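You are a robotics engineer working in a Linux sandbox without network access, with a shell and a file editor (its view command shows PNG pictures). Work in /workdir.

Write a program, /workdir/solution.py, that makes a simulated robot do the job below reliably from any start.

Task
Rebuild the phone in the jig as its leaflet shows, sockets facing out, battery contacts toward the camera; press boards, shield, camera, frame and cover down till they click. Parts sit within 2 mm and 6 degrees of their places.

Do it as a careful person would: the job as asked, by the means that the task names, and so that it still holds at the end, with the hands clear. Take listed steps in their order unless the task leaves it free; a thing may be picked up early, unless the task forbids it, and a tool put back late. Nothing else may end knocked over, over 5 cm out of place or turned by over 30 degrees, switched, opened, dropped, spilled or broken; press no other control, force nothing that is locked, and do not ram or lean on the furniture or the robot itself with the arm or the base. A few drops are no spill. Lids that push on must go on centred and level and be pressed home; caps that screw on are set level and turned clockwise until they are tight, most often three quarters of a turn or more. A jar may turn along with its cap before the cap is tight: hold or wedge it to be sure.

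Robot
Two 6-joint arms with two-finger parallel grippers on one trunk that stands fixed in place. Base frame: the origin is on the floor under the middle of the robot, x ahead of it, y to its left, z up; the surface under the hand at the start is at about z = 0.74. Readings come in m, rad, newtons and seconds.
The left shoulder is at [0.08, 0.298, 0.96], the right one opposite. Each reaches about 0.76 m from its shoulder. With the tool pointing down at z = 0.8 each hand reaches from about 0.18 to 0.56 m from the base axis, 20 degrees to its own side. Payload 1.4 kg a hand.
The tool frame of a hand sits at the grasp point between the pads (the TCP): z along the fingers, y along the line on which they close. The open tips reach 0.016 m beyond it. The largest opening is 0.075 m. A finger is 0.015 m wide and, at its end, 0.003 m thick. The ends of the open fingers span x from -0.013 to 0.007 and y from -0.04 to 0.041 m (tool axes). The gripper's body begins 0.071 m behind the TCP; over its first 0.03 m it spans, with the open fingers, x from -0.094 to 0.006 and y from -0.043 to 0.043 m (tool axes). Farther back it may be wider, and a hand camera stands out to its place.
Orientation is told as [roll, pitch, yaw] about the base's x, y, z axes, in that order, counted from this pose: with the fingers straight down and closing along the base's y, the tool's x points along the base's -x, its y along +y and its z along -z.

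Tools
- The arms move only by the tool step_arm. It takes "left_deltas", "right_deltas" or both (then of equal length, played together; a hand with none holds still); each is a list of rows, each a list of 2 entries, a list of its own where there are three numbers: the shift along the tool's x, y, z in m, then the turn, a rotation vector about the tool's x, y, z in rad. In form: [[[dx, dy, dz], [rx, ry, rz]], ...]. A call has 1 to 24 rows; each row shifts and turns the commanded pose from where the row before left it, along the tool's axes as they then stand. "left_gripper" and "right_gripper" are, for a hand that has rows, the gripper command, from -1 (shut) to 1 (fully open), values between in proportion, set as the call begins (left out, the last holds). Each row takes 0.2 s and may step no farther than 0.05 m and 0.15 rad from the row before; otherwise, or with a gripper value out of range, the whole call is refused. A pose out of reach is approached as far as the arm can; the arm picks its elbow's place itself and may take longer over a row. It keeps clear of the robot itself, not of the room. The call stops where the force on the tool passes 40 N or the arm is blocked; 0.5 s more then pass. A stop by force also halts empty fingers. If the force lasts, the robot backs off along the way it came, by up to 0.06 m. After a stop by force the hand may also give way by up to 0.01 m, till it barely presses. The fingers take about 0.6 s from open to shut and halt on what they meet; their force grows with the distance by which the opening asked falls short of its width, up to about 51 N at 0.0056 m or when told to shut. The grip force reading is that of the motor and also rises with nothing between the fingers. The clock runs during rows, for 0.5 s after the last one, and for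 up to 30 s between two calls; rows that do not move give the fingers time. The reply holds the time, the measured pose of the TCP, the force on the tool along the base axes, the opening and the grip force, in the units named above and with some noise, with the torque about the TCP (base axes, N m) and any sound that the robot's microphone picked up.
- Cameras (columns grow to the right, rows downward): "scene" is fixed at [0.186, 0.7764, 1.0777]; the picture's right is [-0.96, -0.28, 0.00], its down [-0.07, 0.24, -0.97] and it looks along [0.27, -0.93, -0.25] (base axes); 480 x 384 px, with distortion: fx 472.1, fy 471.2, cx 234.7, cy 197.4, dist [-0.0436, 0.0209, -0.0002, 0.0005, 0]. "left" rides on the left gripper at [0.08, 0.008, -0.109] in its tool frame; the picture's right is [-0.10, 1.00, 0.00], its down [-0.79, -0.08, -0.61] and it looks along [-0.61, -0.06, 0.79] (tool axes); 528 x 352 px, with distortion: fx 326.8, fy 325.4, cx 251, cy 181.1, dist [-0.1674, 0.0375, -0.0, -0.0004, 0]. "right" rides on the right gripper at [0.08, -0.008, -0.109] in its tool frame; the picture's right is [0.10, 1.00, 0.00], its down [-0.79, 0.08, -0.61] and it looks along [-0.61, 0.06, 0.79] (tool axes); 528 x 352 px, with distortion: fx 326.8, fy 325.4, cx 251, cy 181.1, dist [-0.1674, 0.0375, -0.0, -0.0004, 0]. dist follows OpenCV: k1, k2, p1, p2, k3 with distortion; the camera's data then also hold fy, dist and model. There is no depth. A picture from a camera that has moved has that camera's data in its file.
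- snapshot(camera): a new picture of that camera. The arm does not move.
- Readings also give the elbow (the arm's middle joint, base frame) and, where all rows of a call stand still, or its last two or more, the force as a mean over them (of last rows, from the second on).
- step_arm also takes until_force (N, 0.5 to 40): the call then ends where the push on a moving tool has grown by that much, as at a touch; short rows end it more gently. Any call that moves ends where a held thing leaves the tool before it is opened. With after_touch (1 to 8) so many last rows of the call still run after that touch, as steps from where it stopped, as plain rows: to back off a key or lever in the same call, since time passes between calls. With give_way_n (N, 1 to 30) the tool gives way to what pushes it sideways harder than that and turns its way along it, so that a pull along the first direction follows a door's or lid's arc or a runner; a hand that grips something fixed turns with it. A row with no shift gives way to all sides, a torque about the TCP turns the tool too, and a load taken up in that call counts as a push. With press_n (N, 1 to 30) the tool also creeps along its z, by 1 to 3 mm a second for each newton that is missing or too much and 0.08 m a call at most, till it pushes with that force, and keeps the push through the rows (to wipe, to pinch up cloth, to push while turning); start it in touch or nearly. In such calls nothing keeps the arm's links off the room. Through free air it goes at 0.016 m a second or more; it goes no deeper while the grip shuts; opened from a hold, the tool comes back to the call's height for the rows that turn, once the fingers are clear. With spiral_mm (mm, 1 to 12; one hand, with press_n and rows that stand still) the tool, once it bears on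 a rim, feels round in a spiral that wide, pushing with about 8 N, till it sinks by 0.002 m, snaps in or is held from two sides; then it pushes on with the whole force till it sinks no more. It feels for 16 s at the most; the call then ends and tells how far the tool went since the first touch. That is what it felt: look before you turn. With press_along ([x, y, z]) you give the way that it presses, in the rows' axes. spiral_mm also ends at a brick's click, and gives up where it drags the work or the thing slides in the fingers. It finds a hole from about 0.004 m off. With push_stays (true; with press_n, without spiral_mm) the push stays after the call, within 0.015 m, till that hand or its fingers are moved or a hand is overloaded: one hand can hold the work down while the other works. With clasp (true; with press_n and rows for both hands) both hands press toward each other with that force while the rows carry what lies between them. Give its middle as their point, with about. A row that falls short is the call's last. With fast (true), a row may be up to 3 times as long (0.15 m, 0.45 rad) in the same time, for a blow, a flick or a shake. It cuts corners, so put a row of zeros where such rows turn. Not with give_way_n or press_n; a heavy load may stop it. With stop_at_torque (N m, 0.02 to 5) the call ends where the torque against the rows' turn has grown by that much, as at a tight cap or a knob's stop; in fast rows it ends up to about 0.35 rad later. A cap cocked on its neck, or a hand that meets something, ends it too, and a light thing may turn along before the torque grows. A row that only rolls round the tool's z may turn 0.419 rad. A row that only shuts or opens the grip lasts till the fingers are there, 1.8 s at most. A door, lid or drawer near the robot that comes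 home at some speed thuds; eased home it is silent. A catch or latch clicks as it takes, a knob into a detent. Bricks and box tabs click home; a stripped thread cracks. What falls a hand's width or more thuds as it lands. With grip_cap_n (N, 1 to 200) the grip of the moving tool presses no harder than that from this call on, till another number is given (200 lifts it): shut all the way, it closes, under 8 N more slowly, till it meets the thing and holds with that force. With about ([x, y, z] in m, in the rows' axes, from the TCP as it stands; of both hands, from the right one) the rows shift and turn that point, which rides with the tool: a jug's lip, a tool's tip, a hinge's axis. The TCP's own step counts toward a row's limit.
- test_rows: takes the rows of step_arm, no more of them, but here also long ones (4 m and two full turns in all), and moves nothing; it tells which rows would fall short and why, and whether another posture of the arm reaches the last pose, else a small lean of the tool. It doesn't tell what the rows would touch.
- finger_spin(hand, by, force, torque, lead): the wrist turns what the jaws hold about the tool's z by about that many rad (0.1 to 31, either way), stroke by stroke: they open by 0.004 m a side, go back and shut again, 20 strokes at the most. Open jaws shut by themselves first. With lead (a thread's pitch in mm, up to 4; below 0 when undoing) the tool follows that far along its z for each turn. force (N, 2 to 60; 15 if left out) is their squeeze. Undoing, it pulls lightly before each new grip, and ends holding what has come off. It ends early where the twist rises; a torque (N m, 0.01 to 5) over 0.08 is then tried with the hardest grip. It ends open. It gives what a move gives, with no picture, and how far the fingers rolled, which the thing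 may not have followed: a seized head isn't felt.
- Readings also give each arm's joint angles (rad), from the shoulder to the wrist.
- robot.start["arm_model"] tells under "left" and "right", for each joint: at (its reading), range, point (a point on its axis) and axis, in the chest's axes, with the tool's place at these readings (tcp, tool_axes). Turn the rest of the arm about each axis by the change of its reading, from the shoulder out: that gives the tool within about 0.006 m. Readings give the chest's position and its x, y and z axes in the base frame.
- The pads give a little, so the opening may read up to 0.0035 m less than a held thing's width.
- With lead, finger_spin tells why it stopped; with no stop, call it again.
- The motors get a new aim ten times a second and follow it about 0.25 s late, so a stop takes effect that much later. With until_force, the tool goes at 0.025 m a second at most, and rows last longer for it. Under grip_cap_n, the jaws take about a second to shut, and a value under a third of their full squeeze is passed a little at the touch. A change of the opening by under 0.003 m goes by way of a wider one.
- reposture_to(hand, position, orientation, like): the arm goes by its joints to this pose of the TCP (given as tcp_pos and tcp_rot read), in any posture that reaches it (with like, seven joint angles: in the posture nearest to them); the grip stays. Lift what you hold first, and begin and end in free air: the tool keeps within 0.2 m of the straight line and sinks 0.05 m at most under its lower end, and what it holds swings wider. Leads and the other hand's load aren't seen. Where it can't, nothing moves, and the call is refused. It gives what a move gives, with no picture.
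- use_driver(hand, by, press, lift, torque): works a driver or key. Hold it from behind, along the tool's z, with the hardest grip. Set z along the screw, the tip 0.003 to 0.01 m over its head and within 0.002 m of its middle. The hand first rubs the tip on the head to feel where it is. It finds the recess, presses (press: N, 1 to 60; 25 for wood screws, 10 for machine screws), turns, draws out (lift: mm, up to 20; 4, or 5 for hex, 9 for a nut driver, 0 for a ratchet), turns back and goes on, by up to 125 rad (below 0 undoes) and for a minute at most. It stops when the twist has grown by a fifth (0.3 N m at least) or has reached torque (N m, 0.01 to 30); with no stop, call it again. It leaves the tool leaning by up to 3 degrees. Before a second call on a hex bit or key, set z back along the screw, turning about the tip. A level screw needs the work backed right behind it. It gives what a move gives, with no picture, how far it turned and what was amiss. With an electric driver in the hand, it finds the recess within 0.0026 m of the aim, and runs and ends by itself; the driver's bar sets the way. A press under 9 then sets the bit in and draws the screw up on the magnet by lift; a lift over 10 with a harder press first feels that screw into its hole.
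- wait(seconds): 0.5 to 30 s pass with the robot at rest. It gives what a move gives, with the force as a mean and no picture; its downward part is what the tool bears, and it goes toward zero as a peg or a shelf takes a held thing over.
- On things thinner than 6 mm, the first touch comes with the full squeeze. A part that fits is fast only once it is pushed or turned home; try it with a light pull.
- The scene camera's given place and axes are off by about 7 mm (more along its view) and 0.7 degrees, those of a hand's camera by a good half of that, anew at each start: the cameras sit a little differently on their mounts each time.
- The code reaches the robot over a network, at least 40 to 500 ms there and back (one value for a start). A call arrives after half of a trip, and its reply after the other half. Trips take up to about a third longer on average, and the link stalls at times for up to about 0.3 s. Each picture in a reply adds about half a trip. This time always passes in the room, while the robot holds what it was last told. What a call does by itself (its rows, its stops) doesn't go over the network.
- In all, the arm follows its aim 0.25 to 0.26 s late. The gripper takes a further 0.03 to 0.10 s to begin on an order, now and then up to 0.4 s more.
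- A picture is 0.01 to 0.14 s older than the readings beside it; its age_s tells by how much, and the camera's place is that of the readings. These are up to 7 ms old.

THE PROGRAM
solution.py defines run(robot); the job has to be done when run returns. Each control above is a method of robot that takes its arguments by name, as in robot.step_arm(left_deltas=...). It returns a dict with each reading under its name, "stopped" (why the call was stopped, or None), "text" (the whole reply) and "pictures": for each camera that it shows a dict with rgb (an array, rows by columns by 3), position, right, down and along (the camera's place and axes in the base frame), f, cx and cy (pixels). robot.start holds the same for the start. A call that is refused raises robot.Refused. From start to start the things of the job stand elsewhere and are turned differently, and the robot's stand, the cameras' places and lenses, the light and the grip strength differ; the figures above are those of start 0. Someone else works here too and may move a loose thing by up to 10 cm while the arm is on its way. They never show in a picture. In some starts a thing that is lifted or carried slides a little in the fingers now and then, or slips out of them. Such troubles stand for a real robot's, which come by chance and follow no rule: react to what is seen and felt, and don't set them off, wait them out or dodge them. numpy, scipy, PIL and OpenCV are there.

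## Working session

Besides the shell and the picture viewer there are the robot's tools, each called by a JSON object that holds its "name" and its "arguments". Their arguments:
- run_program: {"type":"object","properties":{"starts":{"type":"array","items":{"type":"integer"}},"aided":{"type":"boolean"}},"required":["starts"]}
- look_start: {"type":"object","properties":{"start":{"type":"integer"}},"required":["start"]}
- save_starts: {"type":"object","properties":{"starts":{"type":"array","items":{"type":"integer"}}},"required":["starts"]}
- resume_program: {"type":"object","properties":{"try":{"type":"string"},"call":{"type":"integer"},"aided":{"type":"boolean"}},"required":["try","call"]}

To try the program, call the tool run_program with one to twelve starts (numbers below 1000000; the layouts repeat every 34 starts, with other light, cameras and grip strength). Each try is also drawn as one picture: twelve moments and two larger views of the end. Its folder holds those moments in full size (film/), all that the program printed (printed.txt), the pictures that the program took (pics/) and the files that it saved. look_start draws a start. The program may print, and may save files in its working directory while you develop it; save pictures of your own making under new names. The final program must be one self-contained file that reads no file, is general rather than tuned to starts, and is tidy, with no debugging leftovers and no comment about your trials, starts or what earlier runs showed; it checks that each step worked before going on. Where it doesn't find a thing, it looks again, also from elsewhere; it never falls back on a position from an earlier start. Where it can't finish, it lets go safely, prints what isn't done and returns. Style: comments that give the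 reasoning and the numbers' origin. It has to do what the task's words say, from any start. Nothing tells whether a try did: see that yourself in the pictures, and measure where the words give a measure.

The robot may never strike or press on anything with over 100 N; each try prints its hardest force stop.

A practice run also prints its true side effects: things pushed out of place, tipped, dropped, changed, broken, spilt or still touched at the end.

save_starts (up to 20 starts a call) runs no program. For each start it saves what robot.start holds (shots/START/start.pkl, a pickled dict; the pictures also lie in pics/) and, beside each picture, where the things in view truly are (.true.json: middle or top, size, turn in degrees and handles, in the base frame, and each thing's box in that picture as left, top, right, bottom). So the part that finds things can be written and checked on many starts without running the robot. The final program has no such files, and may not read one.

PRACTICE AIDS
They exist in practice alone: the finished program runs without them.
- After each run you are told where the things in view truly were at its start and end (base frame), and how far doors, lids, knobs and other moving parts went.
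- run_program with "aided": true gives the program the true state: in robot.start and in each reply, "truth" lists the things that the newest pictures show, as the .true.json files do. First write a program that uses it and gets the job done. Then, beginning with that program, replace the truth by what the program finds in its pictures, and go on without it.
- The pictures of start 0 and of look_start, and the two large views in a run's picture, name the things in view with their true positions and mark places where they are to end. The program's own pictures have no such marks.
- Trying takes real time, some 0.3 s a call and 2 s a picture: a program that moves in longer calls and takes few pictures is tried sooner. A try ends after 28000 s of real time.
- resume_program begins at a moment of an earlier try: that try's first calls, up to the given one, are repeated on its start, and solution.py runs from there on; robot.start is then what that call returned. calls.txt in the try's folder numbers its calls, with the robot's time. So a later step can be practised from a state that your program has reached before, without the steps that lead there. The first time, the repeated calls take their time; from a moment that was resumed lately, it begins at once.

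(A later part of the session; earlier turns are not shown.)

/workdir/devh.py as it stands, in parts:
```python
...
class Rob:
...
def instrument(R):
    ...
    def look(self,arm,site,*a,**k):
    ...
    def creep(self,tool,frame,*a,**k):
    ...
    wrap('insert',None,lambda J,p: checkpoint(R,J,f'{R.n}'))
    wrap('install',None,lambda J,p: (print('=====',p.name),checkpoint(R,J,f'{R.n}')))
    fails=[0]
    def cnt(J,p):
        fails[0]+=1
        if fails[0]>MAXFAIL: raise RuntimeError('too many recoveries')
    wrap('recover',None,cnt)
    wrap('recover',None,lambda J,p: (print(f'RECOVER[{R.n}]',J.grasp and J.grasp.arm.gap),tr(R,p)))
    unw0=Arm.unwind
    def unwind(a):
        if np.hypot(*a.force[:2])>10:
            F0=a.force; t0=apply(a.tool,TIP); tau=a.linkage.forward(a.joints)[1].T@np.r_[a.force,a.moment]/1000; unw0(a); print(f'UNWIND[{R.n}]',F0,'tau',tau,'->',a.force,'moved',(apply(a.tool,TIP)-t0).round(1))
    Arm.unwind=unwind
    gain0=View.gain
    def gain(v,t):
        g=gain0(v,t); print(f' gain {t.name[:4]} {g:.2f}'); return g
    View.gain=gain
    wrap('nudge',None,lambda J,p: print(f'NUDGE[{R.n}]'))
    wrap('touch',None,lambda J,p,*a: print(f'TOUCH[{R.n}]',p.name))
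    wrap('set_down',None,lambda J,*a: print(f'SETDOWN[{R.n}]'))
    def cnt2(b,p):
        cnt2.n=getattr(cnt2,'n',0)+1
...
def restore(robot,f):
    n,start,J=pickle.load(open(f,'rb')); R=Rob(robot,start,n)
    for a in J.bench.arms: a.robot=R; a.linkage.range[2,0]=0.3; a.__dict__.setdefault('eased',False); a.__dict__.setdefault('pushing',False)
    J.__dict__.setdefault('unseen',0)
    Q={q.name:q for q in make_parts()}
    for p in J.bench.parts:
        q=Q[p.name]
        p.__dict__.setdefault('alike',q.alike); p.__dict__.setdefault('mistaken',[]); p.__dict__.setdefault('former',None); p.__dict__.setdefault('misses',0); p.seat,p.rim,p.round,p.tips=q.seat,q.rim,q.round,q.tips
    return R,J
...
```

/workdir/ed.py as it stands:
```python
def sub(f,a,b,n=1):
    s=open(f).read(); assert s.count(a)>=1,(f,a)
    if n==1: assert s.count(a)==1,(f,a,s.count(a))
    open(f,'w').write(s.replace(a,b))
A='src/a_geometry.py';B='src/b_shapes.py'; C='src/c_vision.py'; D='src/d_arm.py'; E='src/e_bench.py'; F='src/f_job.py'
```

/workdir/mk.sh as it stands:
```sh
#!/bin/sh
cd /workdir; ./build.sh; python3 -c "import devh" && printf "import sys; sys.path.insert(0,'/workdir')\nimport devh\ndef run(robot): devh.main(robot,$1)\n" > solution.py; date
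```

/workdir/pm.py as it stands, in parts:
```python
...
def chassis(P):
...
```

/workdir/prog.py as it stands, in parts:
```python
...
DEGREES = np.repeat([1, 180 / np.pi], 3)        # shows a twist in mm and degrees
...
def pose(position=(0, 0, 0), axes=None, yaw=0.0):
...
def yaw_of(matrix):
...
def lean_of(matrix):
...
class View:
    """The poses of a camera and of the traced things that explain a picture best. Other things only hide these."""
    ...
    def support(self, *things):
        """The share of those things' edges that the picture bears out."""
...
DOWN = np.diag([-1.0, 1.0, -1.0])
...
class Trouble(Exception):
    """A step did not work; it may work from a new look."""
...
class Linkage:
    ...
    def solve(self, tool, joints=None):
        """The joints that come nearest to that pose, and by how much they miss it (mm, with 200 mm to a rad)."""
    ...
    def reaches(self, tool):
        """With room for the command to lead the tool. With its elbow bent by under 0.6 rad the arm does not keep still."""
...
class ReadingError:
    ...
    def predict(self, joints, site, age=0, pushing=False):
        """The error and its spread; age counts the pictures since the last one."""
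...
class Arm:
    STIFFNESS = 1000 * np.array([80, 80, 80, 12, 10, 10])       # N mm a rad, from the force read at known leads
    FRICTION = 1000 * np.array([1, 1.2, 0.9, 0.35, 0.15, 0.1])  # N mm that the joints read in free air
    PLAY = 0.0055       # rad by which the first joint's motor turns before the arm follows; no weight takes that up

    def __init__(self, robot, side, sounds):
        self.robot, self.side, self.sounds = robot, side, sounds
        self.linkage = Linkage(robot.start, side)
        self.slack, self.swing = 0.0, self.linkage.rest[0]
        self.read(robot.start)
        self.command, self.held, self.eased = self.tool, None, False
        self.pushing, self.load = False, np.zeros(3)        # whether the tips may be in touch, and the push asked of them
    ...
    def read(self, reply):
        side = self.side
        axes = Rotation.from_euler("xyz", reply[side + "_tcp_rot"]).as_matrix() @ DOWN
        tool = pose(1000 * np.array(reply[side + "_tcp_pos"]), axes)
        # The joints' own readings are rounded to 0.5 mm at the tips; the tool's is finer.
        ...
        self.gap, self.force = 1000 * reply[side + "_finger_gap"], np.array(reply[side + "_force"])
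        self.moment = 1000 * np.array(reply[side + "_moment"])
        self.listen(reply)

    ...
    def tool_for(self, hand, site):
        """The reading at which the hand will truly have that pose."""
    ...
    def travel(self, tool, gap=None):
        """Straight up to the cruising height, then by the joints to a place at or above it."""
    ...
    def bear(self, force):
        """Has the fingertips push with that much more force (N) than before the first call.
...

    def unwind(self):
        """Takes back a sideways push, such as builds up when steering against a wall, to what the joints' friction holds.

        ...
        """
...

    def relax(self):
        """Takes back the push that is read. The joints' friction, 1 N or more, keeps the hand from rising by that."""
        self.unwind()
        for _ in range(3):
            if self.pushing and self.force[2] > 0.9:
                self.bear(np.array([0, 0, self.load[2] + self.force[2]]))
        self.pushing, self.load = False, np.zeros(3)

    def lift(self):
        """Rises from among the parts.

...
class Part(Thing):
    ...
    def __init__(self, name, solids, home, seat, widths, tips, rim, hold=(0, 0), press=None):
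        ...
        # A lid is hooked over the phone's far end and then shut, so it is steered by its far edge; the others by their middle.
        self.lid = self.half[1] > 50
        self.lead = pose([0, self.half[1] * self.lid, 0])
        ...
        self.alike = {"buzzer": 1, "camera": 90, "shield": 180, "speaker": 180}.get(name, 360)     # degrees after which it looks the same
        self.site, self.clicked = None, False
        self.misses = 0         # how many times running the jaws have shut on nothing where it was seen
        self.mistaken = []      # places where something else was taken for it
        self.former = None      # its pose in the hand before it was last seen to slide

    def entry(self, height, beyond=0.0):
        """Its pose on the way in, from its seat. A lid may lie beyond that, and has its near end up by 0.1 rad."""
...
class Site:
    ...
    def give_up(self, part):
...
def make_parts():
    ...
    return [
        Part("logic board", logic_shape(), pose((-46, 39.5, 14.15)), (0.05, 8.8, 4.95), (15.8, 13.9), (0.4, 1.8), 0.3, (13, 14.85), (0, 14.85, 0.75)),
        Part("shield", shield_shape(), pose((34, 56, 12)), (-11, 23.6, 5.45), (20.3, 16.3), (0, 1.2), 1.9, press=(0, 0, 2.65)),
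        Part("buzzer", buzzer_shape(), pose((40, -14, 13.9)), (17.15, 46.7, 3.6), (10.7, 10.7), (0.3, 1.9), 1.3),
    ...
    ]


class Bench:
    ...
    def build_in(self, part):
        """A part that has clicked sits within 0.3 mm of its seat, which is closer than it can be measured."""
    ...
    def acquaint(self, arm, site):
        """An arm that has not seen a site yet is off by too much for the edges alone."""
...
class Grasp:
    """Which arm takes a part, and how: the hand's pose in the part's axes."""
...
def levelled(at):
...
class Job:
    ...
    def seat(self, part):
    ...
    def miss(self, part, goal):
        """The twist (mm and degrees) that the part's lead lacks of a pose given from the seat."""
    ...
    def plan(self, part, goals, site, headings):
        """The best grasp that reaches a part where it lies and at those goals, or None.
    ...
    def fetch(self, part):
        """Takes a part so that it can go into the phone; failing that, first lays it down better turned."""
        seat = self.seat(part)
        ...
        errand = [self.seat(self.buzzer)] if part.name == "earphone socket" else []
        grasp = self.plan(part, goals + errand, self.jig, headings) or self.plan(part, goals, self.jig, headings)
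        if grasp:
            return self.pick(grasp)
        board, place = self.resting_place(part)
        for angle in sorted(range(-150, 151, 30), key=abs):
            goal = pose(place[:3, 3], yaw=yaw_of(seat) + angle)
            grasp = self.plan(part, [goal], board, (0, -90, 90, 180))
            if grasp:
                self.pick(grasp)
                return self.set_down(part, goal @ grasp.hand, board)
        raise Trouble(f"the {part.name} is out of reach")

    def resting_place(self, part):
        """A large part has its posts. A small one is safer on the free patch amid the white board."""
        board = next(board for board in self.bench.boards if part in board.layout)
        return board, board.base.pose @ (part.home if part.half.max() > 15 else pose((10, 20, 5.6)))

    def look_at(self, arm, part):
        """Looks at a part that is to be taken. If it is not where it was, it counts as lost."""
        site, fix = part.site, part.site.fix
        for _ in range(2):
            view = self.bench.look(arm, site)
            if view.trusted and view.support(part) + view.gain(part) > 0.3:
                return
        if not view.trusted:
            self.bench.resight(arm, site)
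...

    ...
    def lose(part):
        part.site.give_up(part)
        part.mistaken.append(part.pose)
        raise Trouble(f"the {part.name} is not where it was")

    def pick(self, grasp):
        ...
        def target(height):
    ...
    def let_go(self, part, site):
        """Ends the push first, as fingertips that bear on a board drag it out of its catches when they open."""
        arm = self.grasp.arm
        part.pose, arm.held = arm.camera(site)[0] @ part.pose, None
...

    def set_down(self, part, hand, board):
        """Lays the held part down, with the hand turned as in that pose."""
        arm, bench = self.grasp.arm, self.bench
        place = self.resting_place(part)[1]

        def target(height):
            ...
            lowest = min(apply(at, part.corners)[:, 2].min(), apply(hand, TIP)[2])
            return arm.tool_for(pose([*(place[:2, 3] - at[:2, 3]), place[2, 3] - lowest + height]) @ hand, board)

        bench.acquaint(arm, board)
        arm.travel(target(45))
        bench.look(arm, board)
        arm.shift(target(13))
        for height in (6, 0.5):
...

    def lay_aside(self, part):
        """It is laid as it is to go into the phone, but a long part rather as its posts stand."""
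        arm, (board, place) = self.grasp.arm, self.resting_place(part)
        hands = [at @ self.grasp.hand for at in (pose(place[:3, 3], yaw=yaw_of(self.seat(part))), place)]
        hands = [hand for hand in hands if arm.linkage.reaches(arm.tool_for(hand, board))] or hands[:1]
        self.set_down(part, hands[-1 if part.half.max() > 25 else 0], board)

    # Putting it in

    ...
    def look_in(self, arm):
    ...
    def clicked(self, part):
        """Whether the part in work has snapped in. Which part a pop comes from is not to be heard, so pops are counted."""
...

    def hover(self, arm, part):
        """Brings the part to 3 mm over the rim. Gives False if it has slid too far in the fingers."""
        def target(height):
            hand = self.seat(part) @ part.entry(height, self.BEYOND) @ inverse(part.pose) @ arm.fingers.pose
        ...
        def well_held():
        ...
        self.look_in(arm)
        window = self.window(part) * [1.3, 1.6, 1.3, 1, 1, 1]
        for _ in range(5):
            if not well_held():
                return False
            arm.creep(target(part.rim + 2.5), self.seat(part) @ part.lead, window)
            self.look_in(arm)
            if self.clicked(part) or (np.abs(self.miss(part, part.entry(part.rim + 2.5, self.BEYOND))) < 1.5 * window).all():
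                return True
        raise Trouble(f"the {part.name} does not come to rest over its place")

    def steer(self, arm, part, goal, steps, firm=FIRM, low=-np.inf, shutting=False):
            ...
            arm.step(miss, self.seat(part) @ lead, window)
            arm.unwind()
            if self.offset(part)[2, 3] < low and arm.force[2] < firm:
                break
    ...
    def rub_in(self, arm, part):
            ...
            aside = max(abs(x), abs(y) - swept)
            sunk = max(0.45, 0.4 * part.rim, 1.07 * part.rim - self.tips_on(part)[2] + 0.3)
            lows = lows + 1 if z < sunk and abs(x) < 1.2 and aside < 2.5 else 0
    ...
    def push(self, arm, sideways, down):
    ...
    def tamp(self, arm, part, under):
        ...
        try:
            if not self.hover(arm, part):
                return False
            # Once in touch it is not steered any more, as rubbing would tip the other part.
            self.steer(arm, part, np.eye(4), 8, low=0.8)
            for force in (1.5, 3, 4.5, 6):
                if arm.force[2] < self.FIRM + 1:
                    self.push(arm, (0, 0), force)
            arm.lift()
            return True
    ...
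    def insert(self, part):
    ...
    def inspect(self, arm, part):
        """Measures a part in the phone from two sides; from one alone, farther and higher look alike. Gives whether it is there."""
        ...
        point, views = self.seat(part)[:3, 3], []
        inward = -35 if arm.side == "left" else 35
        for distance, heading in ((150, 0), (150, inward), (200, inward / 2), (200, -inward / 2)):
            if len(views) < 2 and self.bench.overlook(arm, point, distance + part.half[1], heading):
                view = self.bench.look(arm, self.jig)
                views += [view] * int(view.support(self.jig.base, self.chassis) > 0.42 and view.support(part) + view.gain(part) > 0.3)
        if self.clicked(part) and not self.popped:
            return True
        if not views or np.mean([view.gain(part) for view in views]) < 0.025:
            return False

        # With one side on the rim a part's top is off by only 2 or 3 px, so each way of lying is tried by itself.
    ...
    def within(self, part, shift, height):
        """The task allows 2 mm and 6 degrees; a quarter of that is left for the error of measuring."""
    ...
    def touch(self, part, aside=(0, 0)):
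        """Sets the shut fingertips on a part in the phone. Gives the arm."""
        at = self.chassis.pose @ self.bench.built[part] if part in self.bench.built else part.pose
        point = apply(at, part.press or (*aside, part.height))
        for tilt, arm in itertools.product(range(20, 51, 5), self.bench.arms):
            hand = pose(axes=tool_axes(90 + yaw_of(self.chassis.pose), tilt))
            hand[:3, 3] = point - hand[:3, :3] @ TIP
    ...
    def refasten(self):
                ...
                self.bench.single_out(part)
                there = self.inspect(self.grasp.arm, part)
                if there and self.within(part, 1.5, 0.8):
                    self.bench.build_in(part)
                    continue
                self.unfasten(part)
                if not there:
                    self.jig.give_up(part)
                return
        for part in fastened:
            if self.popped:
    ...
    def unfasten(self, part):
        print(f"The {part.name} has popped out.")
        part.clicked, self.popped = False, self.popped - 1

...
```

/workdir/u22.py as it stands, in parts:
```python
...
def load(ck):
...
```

```bash
cd /workdir; grep ' look\|creep' runs/060_start111/printed.txt | sed -n 8,16p | cut -c1-260; python3 - <<'EOF'
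from devh import *
n,start,J=pickle.load(open('runs/060_start111/ck_32.pkl','rb'))
b=J.bench
print([ (s.base.name,s.base.pose[:3,3].round(),round(yaw_of(s.base.pose))) for s in b.sites])
for a in b.arms:
  for p in b.parts[:7]:
    out=[]
    for tilt in (40,45,50,55,60):
        g=Grasp(a,p,0,tilt)
        t=a.tool_for(J.seat(p)@g.hand,J.jig); j,m=a.linkage.solve(t)
        h=levelled(b.boards[0].base.pose@p.home)
        t2=a.tool_for(h@g.hand,b.boards[0]); j2,m2=a.linkage.solve(t2)
        out.append('%d:(%.2f %.0f|%.2f %.0f)'%(tilt,j[2],m,j2[2],m2))
    print(a.side,p.name[:5],*out)
a=b.arms[0]
print(a.error.predict(a.joints,J.jig)[0]*DEGREES)
g=Grasp(a,b.parts[0],0,50); t=a.tool_for(J.seat(b.parts[0])@g.hand,J.jig); print(a.linkage.solve(t),lean_of(t@pose(axes=DOWN)), t[:3,3])
EOF
python3 - <<'EOF'
import json
for t in json.load(open('/workdir/shots/9/pics/000_scene.true.json')) if 0 else []: pass
EOF
ls shots/9 shots/9/pics
```

```text
 look[28] l 0.3s q0.59 d [-0.   0.3  0.1 -0.  -0.   0.1] whi0.65 log0.44 shi0.76 cam0.54 ear0.44 por0.85 fin0.78
 look[34] l 1.9s q0.26 d [ 6.8  2.6 16.3 -0.9 -1.5  0.9] jig0.04 cha0.29 fin0.80 log0.58
  creep[38] (-2.8 -2.6 4.3) (2.8 2.5 6.8) (2.3 1.5 3.2) (0.6 -0.4 -0.1) rot [ 0.1 -0.2  0.1]
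 look[39] l 0.5s q0.63 d [-5.9  5.  -3.2 -0.4 -0.2 -0.4] jig0.51 cha0.67 fin0.77 log0.50
 look[41] l 0.3s q0.76 d [ 0.1  2.  -1.8  0.1  0.3  0.1] whi0.73 shi0.83 fin0.79 log0.63
  creep[45] (1.2 4.5 24.4) (-0.2 -0.8 6.3) (-0.8 -1.9 -0.2) (-0.2 0.1 0.9) rot [ 0.6 -0.5 -0.5]
 look[46] l 0.3s q0.56 d [-0.   0.   0.2 -0.   0.   0.1] whi0.54 shi0.72 cam0.57 ear0.53 fin0.79 log0.66
  creep[50] (0.0 0.2 6.7) (-0.1 -1.0 2.1) (-0.4 -2.0 -1.1) (-0.4 -1.6 -1.2) (-0.9 -0.1 -0.7) rot [ 0.8 -0.3 -0.1]
 look[51] l 0.5s q0.63 d [-0.2 -0.3 -0.1 -0.1  0.  -0.1] whi0.66 shi0.70 cam0.54 ear0.45 por0.78 fin0.80 log0.43
[('jig', array([505., -88., 764.]), -91), ('white board', array([545.,  80., 740.]), -106), ('grey board', array([ 516., -277.,  740.]), -89)]
left logic 40:(0.30 31|1.26 0) 45:(0.30 18|1.41 0) 50:(0.64 0|1.53 0) 55:(0.85 0|1.64 0) 60:(1.00 0|1.73 0)
left shiel 40:(0.30 17|1.15 0) 45:(0.68 0|1.31 0) 50:(0.89 0|1.44 0) 55:(1.05 0|1.55 0) 60:(1.17 0|1.64 0)
left buzze 40:(0.30 42|1.62 0) 45:(0.30 34|1.73 0) 50:(0.30 24|1.83 0) 55:(0.51 0|1.92 0) 60:(0.76 0|1.99 0)
left camer 40:(0.30 35|1.69 0) 45:(0.30 25|1.80 0) 50:(0.49 0|1.90 0) 55:(0.77 0|1.99 0) 60:(0.94 0|2.07 0)
left earph 40:(0.30 28|1.73 0) 45:(0.31 0|1.84 0) 50:(0.74 0|1.94 0) 55:(0.93 0|2.03 0) 60:(1.07 0|2.10 0)
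left port  40:(1.07 0|1.97 0) 45:(1.21 0|2.07 0) 50:(1.32 0|2.16 0) 55:(1.42 0|2.24 0) 60:(1.50 0|2.31 0)
left speak 40:(0.88 0|1.90 0) 45:(1.04 0|2.01 0) 50:(1.17 0|2.10 0) 55:(1.28 0|2.18 0) 60:(1.37 0|2.24 0)
right logic 40:(1.77 0|0.30 50) 45:(1.87 0|0.30 45) 50:(1.96 0|0.30 39) 55:(2.04 0|0.30 34) 60:(2.10 0|0.30 28)
right shiel 40:(1.70 0|0.30 12) 45:(1.80 0|0.66 0) 50:(1.89 0|0.84 0) 55:(1.97 0|0.97 0) 60:(2.04 0|1.08 0)
right buzze 40:(1.66 0|1.01 0) 45:(1.77 0|1.11 0) 50:(1.86 0|1.20 0) 55:(1.94 0|1.28 0) 60:(2.01 0|1.35 0)
right camer 40:(1.62 0|0.30 19) 45:(1.73 0|0.51 0) 50:(1.82 0|0.71 0) 55:(1.90 0|0.85 0) 60:(1.97 0|0.95 0)
right earph 40:(1.56 0|0.30 45) 45:(1.67 0|0.30 41) 50:(1.77 0|0.30 36) 55:(1.85 0|0.30 32) 60:(1.92 0|0.30 26)
right port  40:(2.01 0|0.30 30) 45:(2.10 0|0.30 25) 50:(2.17 0|0.30 17) 55:(2.24 0|0.45 0) 60:(2.30 0|0.63 0)
right speak 40:(2.09 0|1.02 0) 45:(2.17 0|1.11 0) 50:(2.25 0|1.19 0) 55:(2.31 0|1.25 0) 60:(2.37 0|1.31 0)
[-25.68  11.88  18.5   -2.46  -4.66  -0.67]
(array([0.81, 1.34, 0.64, 0.56, 2.16, 0.58]), np.float64(0.0007981036074808051)) 46.91405829840088 [ 543.36 -102.62  773.22]
shots/9:
pics
start.pkl

shots/9/pics:
000_left.json
000_left.png
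000_left.true.json
000_right.json
000_right.png
000_right.true.json
000_scene.json
000_scene.png
000_scene.true.json
```

```bash
cd /workdir; python3 - <<'EOF'
from ed import *
import re
# --- arm
s=open(D).read()
s=s.replace("    FRICTION = 1000 * np.array([1, 1.2, 0.9, 0.35, 0.15, 0.1])  # N mm that the joints read in free air\n","")
s=s.replace('        self.moment = 1000 * np.array(reply[side + "_moment"])\n',"")
a=s.index("    def unwind(self):"); b=s.index("    def lift(self):")
s=s[:a]+'''    def relax(self):
        """Takes back the push that was asked. The force that is read is no guide for that, being mostly friction."""
        if self.load.any():
            self.bear(np.zeros(3))
        self.pushing = False

'''+s[b:]
open(D,'w').write(s)
sub(F,"            arm.unwind()\n","")
# --- parts
sub(E,"self.lid = self.half[1] > 50","self.lid = bool(self.half[1] > 50)")
sub(E,"(13, 14.85), (0, 14.85, 0.75)),","(13, 14.85), (9.5, 14.85, 3.1)),")
sub(E,"(20.3, 16.3), (0, 1.2), 1.9,","(20.3, 16.3), (-0.7, 0.7), 1.9,")
sub(E,"        self.site, self.clicked = None, False\n","        self.site, self.clicked = None, False\n        self.sprung = False     # whether it is thought to have popped; that lifts it by only about 1 mm\n")
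# --- job
sub(F,'''        grasp = self.plan(part, goals + errand, self.jig, headings) or self.plan(part, goals, self.jig, headings)
        if grasp:
            return self.pick(grasp)
        board, place = self.resting_place(part)
        for angle in sorted(range(-150, 151, 30), key=abs):
            goal = pose(place[:3, 3], yaw=yaw_of(seat) + angle)
            grasp = self.plan(part, [goal], board, (0, -90, 90, 180))
            if grasp:
                self.pick(grasp)
                return self.set_down(part, goal @ grasp.hand, board)
        raise Trouble(f"the {part.name} is out of reach")

    def resting_place(self, part):
        """A large part has its posts. A small one is safer on the free patch amid the white board."""
        board = next(board for board in self.bench.boards if part in board.layout)
        return board, board.base.pose @ (part.home if part.half.max() > 15 else pose((10, 20, 5.6)))
''','''        grasp = self.plan(part, goals + errand, self.jig, headings) or self.plan(part, goals, self.jig, headings)
        if grasp:
            return self.pick(grasp)
        for angle, (site, place) in itertools.product(sorted(range(-150, 151, 30), key=abs), self.resting_places(part)):
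            goal = pose(place[:3, 3], yaw=yaw_of(seat) + angle)
            if angle and site is self.jig and part.half.max() > 15:
                continue
            grasp = self.plan(part, [goal], site, (0, -90, 90, 180))
            if grasp:
                self.pick(grasp)
                return self.set_down(part, goal @ grasp.hand, site, place)
        raise Trouble(f"the {part.name} is out of reach")

    def resting_places(self, part):
        """Where a part can be laid down, the best place first.

        Both arms reach the battery's bay while that is empty; the logic board lies across it. Else a
        large part has its posts, and a small one the free patch amid the white board.
        """
        board, large = next(board for board in self.bench.boards if part in board.layout), part.half.max() > 15
        places = [(board, board.base.pose @ (part.home if large else pose((10, 20, 5.6))))]
        if board is self.bench.boards[0] and not any(other.lid for other in self.bench.built):
            places.insert(0, (self.jig, self.chassis.pose @ pose((0, -16, 5.1) if large else (-4.4, -15.6, 3.1))))
        return places
''')
sub(F,'''"""Takes a part so that it can go into the phone; failing that, first lays it down better turned."""''',
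      '''"""Takes a part so that it can go into the phone; failing that, lays it down for the other arm, or better turned."""''')
sub(F,'''    def set_down(self, part, hand, board):
        """Lays the held part down, with the hand turned as in that pose."""
        arm, bench = self.grasp.arm, self.bench
        place = self.resting_place(part)[1]
''','''    def set_down(self, part, hand, site, place):
        """Lays the held part down at that place, with the hand turned as in that pose."""
        arm, bench = self.grasp.arm, self.bench
''')
sub(F,'''height]) @ hand, board)

        bench.acquaint(arm, board)
        arm.travel(target(45))
        bench.look(arm, board)
''','''height]) @ hand, site)

        bench.acquaint(arm, site)
        arm.travel(target(45))
        bench.look(arm, site)
''')
sub(F,'''            bench.look(arm, board)
        self.let_go(part, board)''','''            bench.look(arm, site)
        self.let_go(part, site)''')
sub(F,'''        """It is laid as it is to go into the phone, but a long part rather as its posts stand."""
        arm, (board, place) = self.grasp.arm, self.resting_place(part)
        hands = [at @ self.grasp.hand for at in (pose(place[:3, 3], yaw=yaw_of(self.seat(part))), place)]
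        hands = [hand for hand in hands if arm.linkage.reaches(arm.tool_for(hand, board))] or hands[:1]
        self.set_down(part, hands[-1 if part.half.max() > 25 else 0], board)
''','''        """It is laid as it is to go into the phone, but a long part rather as its posts stand."""
        arm, options = self.grasp.arm, []
        for site, place in self.resting_places(part):
            turns = [pose(place[:3, 3], yaw=yaw_of(self.seat(part))), place]
            options += [(at @ self.grasp.hand, site, place) for at in (turns[::-1] if part.half.max() > 25 else turns)]
        self.set_down(part, *max(options, key=lambda option: arm.linkage.reaches(arm.tool_for(*option[:2]))))
''')
sub(F,'''        """Ends the push first, as fingertips that bear on a board drag it out of its catches when they open."""
''','''        """Ends the push first, as fingertips that bear on a board may drag it out of its catches when they open."""
''')
sub(F,"        site.give_up(part)\n        part.pose, part.former,","        site.give_up(part)\n        part.sprung = False\n        part.pose, part.former,")
# hover
sub(F,'''    def hover(self, arm, part):
        """Brings the part to 3 mm over the rim. Gives False if it has slid too far in the fingers."""
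''','''    def hover(self, arm, part, exactly=None):
        """Brings the part to 2.5 mm over the rim, or exactly to a height. Gives False if the hold will not do."""
''')
sub(F,'''        window = self.window(part) * [1.3, 1.6, 1.3, 1, 1, 1]
        for _ in range(5):
            if not well_held():
                return False
            arm.creep(target(part.rim + 2.5), self.seat(part) @ part.lead, window)
            self.look_in(arm)
            if self.clicked(part) or (np.abs(self.miss(part, part.entry(part.rim + 2.5, self.BEYOND))) < 1.5 * window).all():
                return True
        raise Trouble(f"the {part.name} does not come to rest over its place")
''','''        stages = [(part.rim + 2.5, self.window(part) * [1.3, 1.6, 1.3, 1, 1, 1])]
        if exactly:
            stages.append((exactly, self.window(part) * [0.7, 0.8, 0.4, 1, 1, 1]))
        for height, window in stages:
            for turns in range(6):
                if not well_held():
                    return False
                arm.creep(target(height), self.seat(part) @ part.lead, window)
                self.look_in(arm)
                if self.clicked(part) or (np.abs(self.miss(part, part.entry(height, self.BEYOND))) < (1.4 + 0.15 * turns) * window).all():
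                    break
            else:
                raise Trouble(f"the {part.name} does not come to rest over its place")
        return True
''')
sub(F,"sunk = max(0.45, 0.4 * part.rim, 1.07","sunk = max(0.45, min(0.7, 0.4 + 0.04 * turns) * part.rim, 1.07")
sub(F,'''        if not self.hover(arm, part):
            return self.lay_aside(part)
        (self.hook_on if part.lid else self.rub_in)(arm, part)
        # It is pressed while the fingers still keep it from turning.
        for force in (1.5, 3, 5):
            if part.press and not self.clicked(part):
                self.push(arm, (0, 0), force)
        self.let_go''','''        # The shield is so low that the fingers reach its underside. Opening on the logic board, they would pop
        # both. So it is let go at the top of its fence, and pressed afterwards.
        loose = part.name == "shield"
        if not self.hover(arm, part, part.rim if loose else None):
            return self.lay_aside(part)
        if not loose:
            (self.hook_on if part.lid else self.rub_in)(arm, part)
            # It is pressed while the fingers still keep it from turning.
            for force in (1.5, 3, 5):
                if part.press and not self.clicked(part):
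                    self.push(arm, (0, 0), force)
        self.let_go''')
sub(F,'''                views += [view] * int(view.support(self.jig.base, self.chassis) > 0.42 and view.support(part) + view.gain(part) > 0.3)
        if self.clicked(part) and not self.popped:
            return True
        if not views or np.mean([view.gain(part) for view in views]) < 0.025:
            return False
''','''                if view.support(self.jig.base, self.chassis) > 0.42 and (surely or view.support(part) + view.gain(part) > 0.3):
                    views.append(view)
        if self.clicked(part) and not self.popped:
            return True
        if not surely and (not views or np.mean([view.gain(part) for view in views]) < 0.025):
            return False
''')
sub(F,'''        inward = -35 if arm.side == "left" else 35
''','''        inward = -35 if arm.side == "left" else 35
        surely = self.clicked(part) or part.sprung
''')
sub(F,'''                there = self.inspect(self.grasp.arm, part)
                if there and self.within(part, 1.5, 0.8):
                    self.bench.build_in(part)
                    continue
                self.unfasten(part)
                if not there:
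                    self.jig.give_up(part)
                return
''','''                self.inspect(self.grasp.arm, part)
                if not self.within(part, 1.5, 0.8):
                    return self.unfasten(part)
                self.bench.build_in(part)
''')
sub(F,"part.clicked, self.popped = False, self.popped - 1","part.clicked, part.sprung, self.popped = False, True, self.popped - 1")
s=open('devh.py').read()
a=s.index("    unw0=Arm.unwind"); b=s.index("    gain0=View.gain")
s=s[:a]+s[b:]
s=s.replace("p.__dict__.setdefault('misses',0);","p.__dict__.setdefault('misses',0); p.__dict__.setdefault('sprung',False); p.lid,p.press=q.lid,q.press;")
open('devh.py','w').write(s)
EOF
./mk.sh "None,range(2)"
```

```text
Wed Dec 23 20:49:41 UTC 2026
```

```bash
cd /workdir; python3 - <<'EOF'
from ed import *
sub(F,'''        for tilt, arm in itertools.product(range(20, 51, 5), self.bench.arms):
            hand = pose(axes''','''        options = itertools.product(range(20, 51, 5), self.bench.arms)
        for tilt, arm in sorted(options, key=lambda option: option[0] + 16 * (option[1] is not self.grasp.arm)):
            hand = pose(axes''')
sub(F,'''"""Sets the shut fingertips on a part in the phone. Gives the arm."""''','''"""Sets the shut fingertips on a part in the phone, rather those of the arm that is there already. Gives the arm."""''')
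EOF
./mk.sh "None,range(2)"
```

```text
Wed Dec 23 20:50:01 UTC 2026
```

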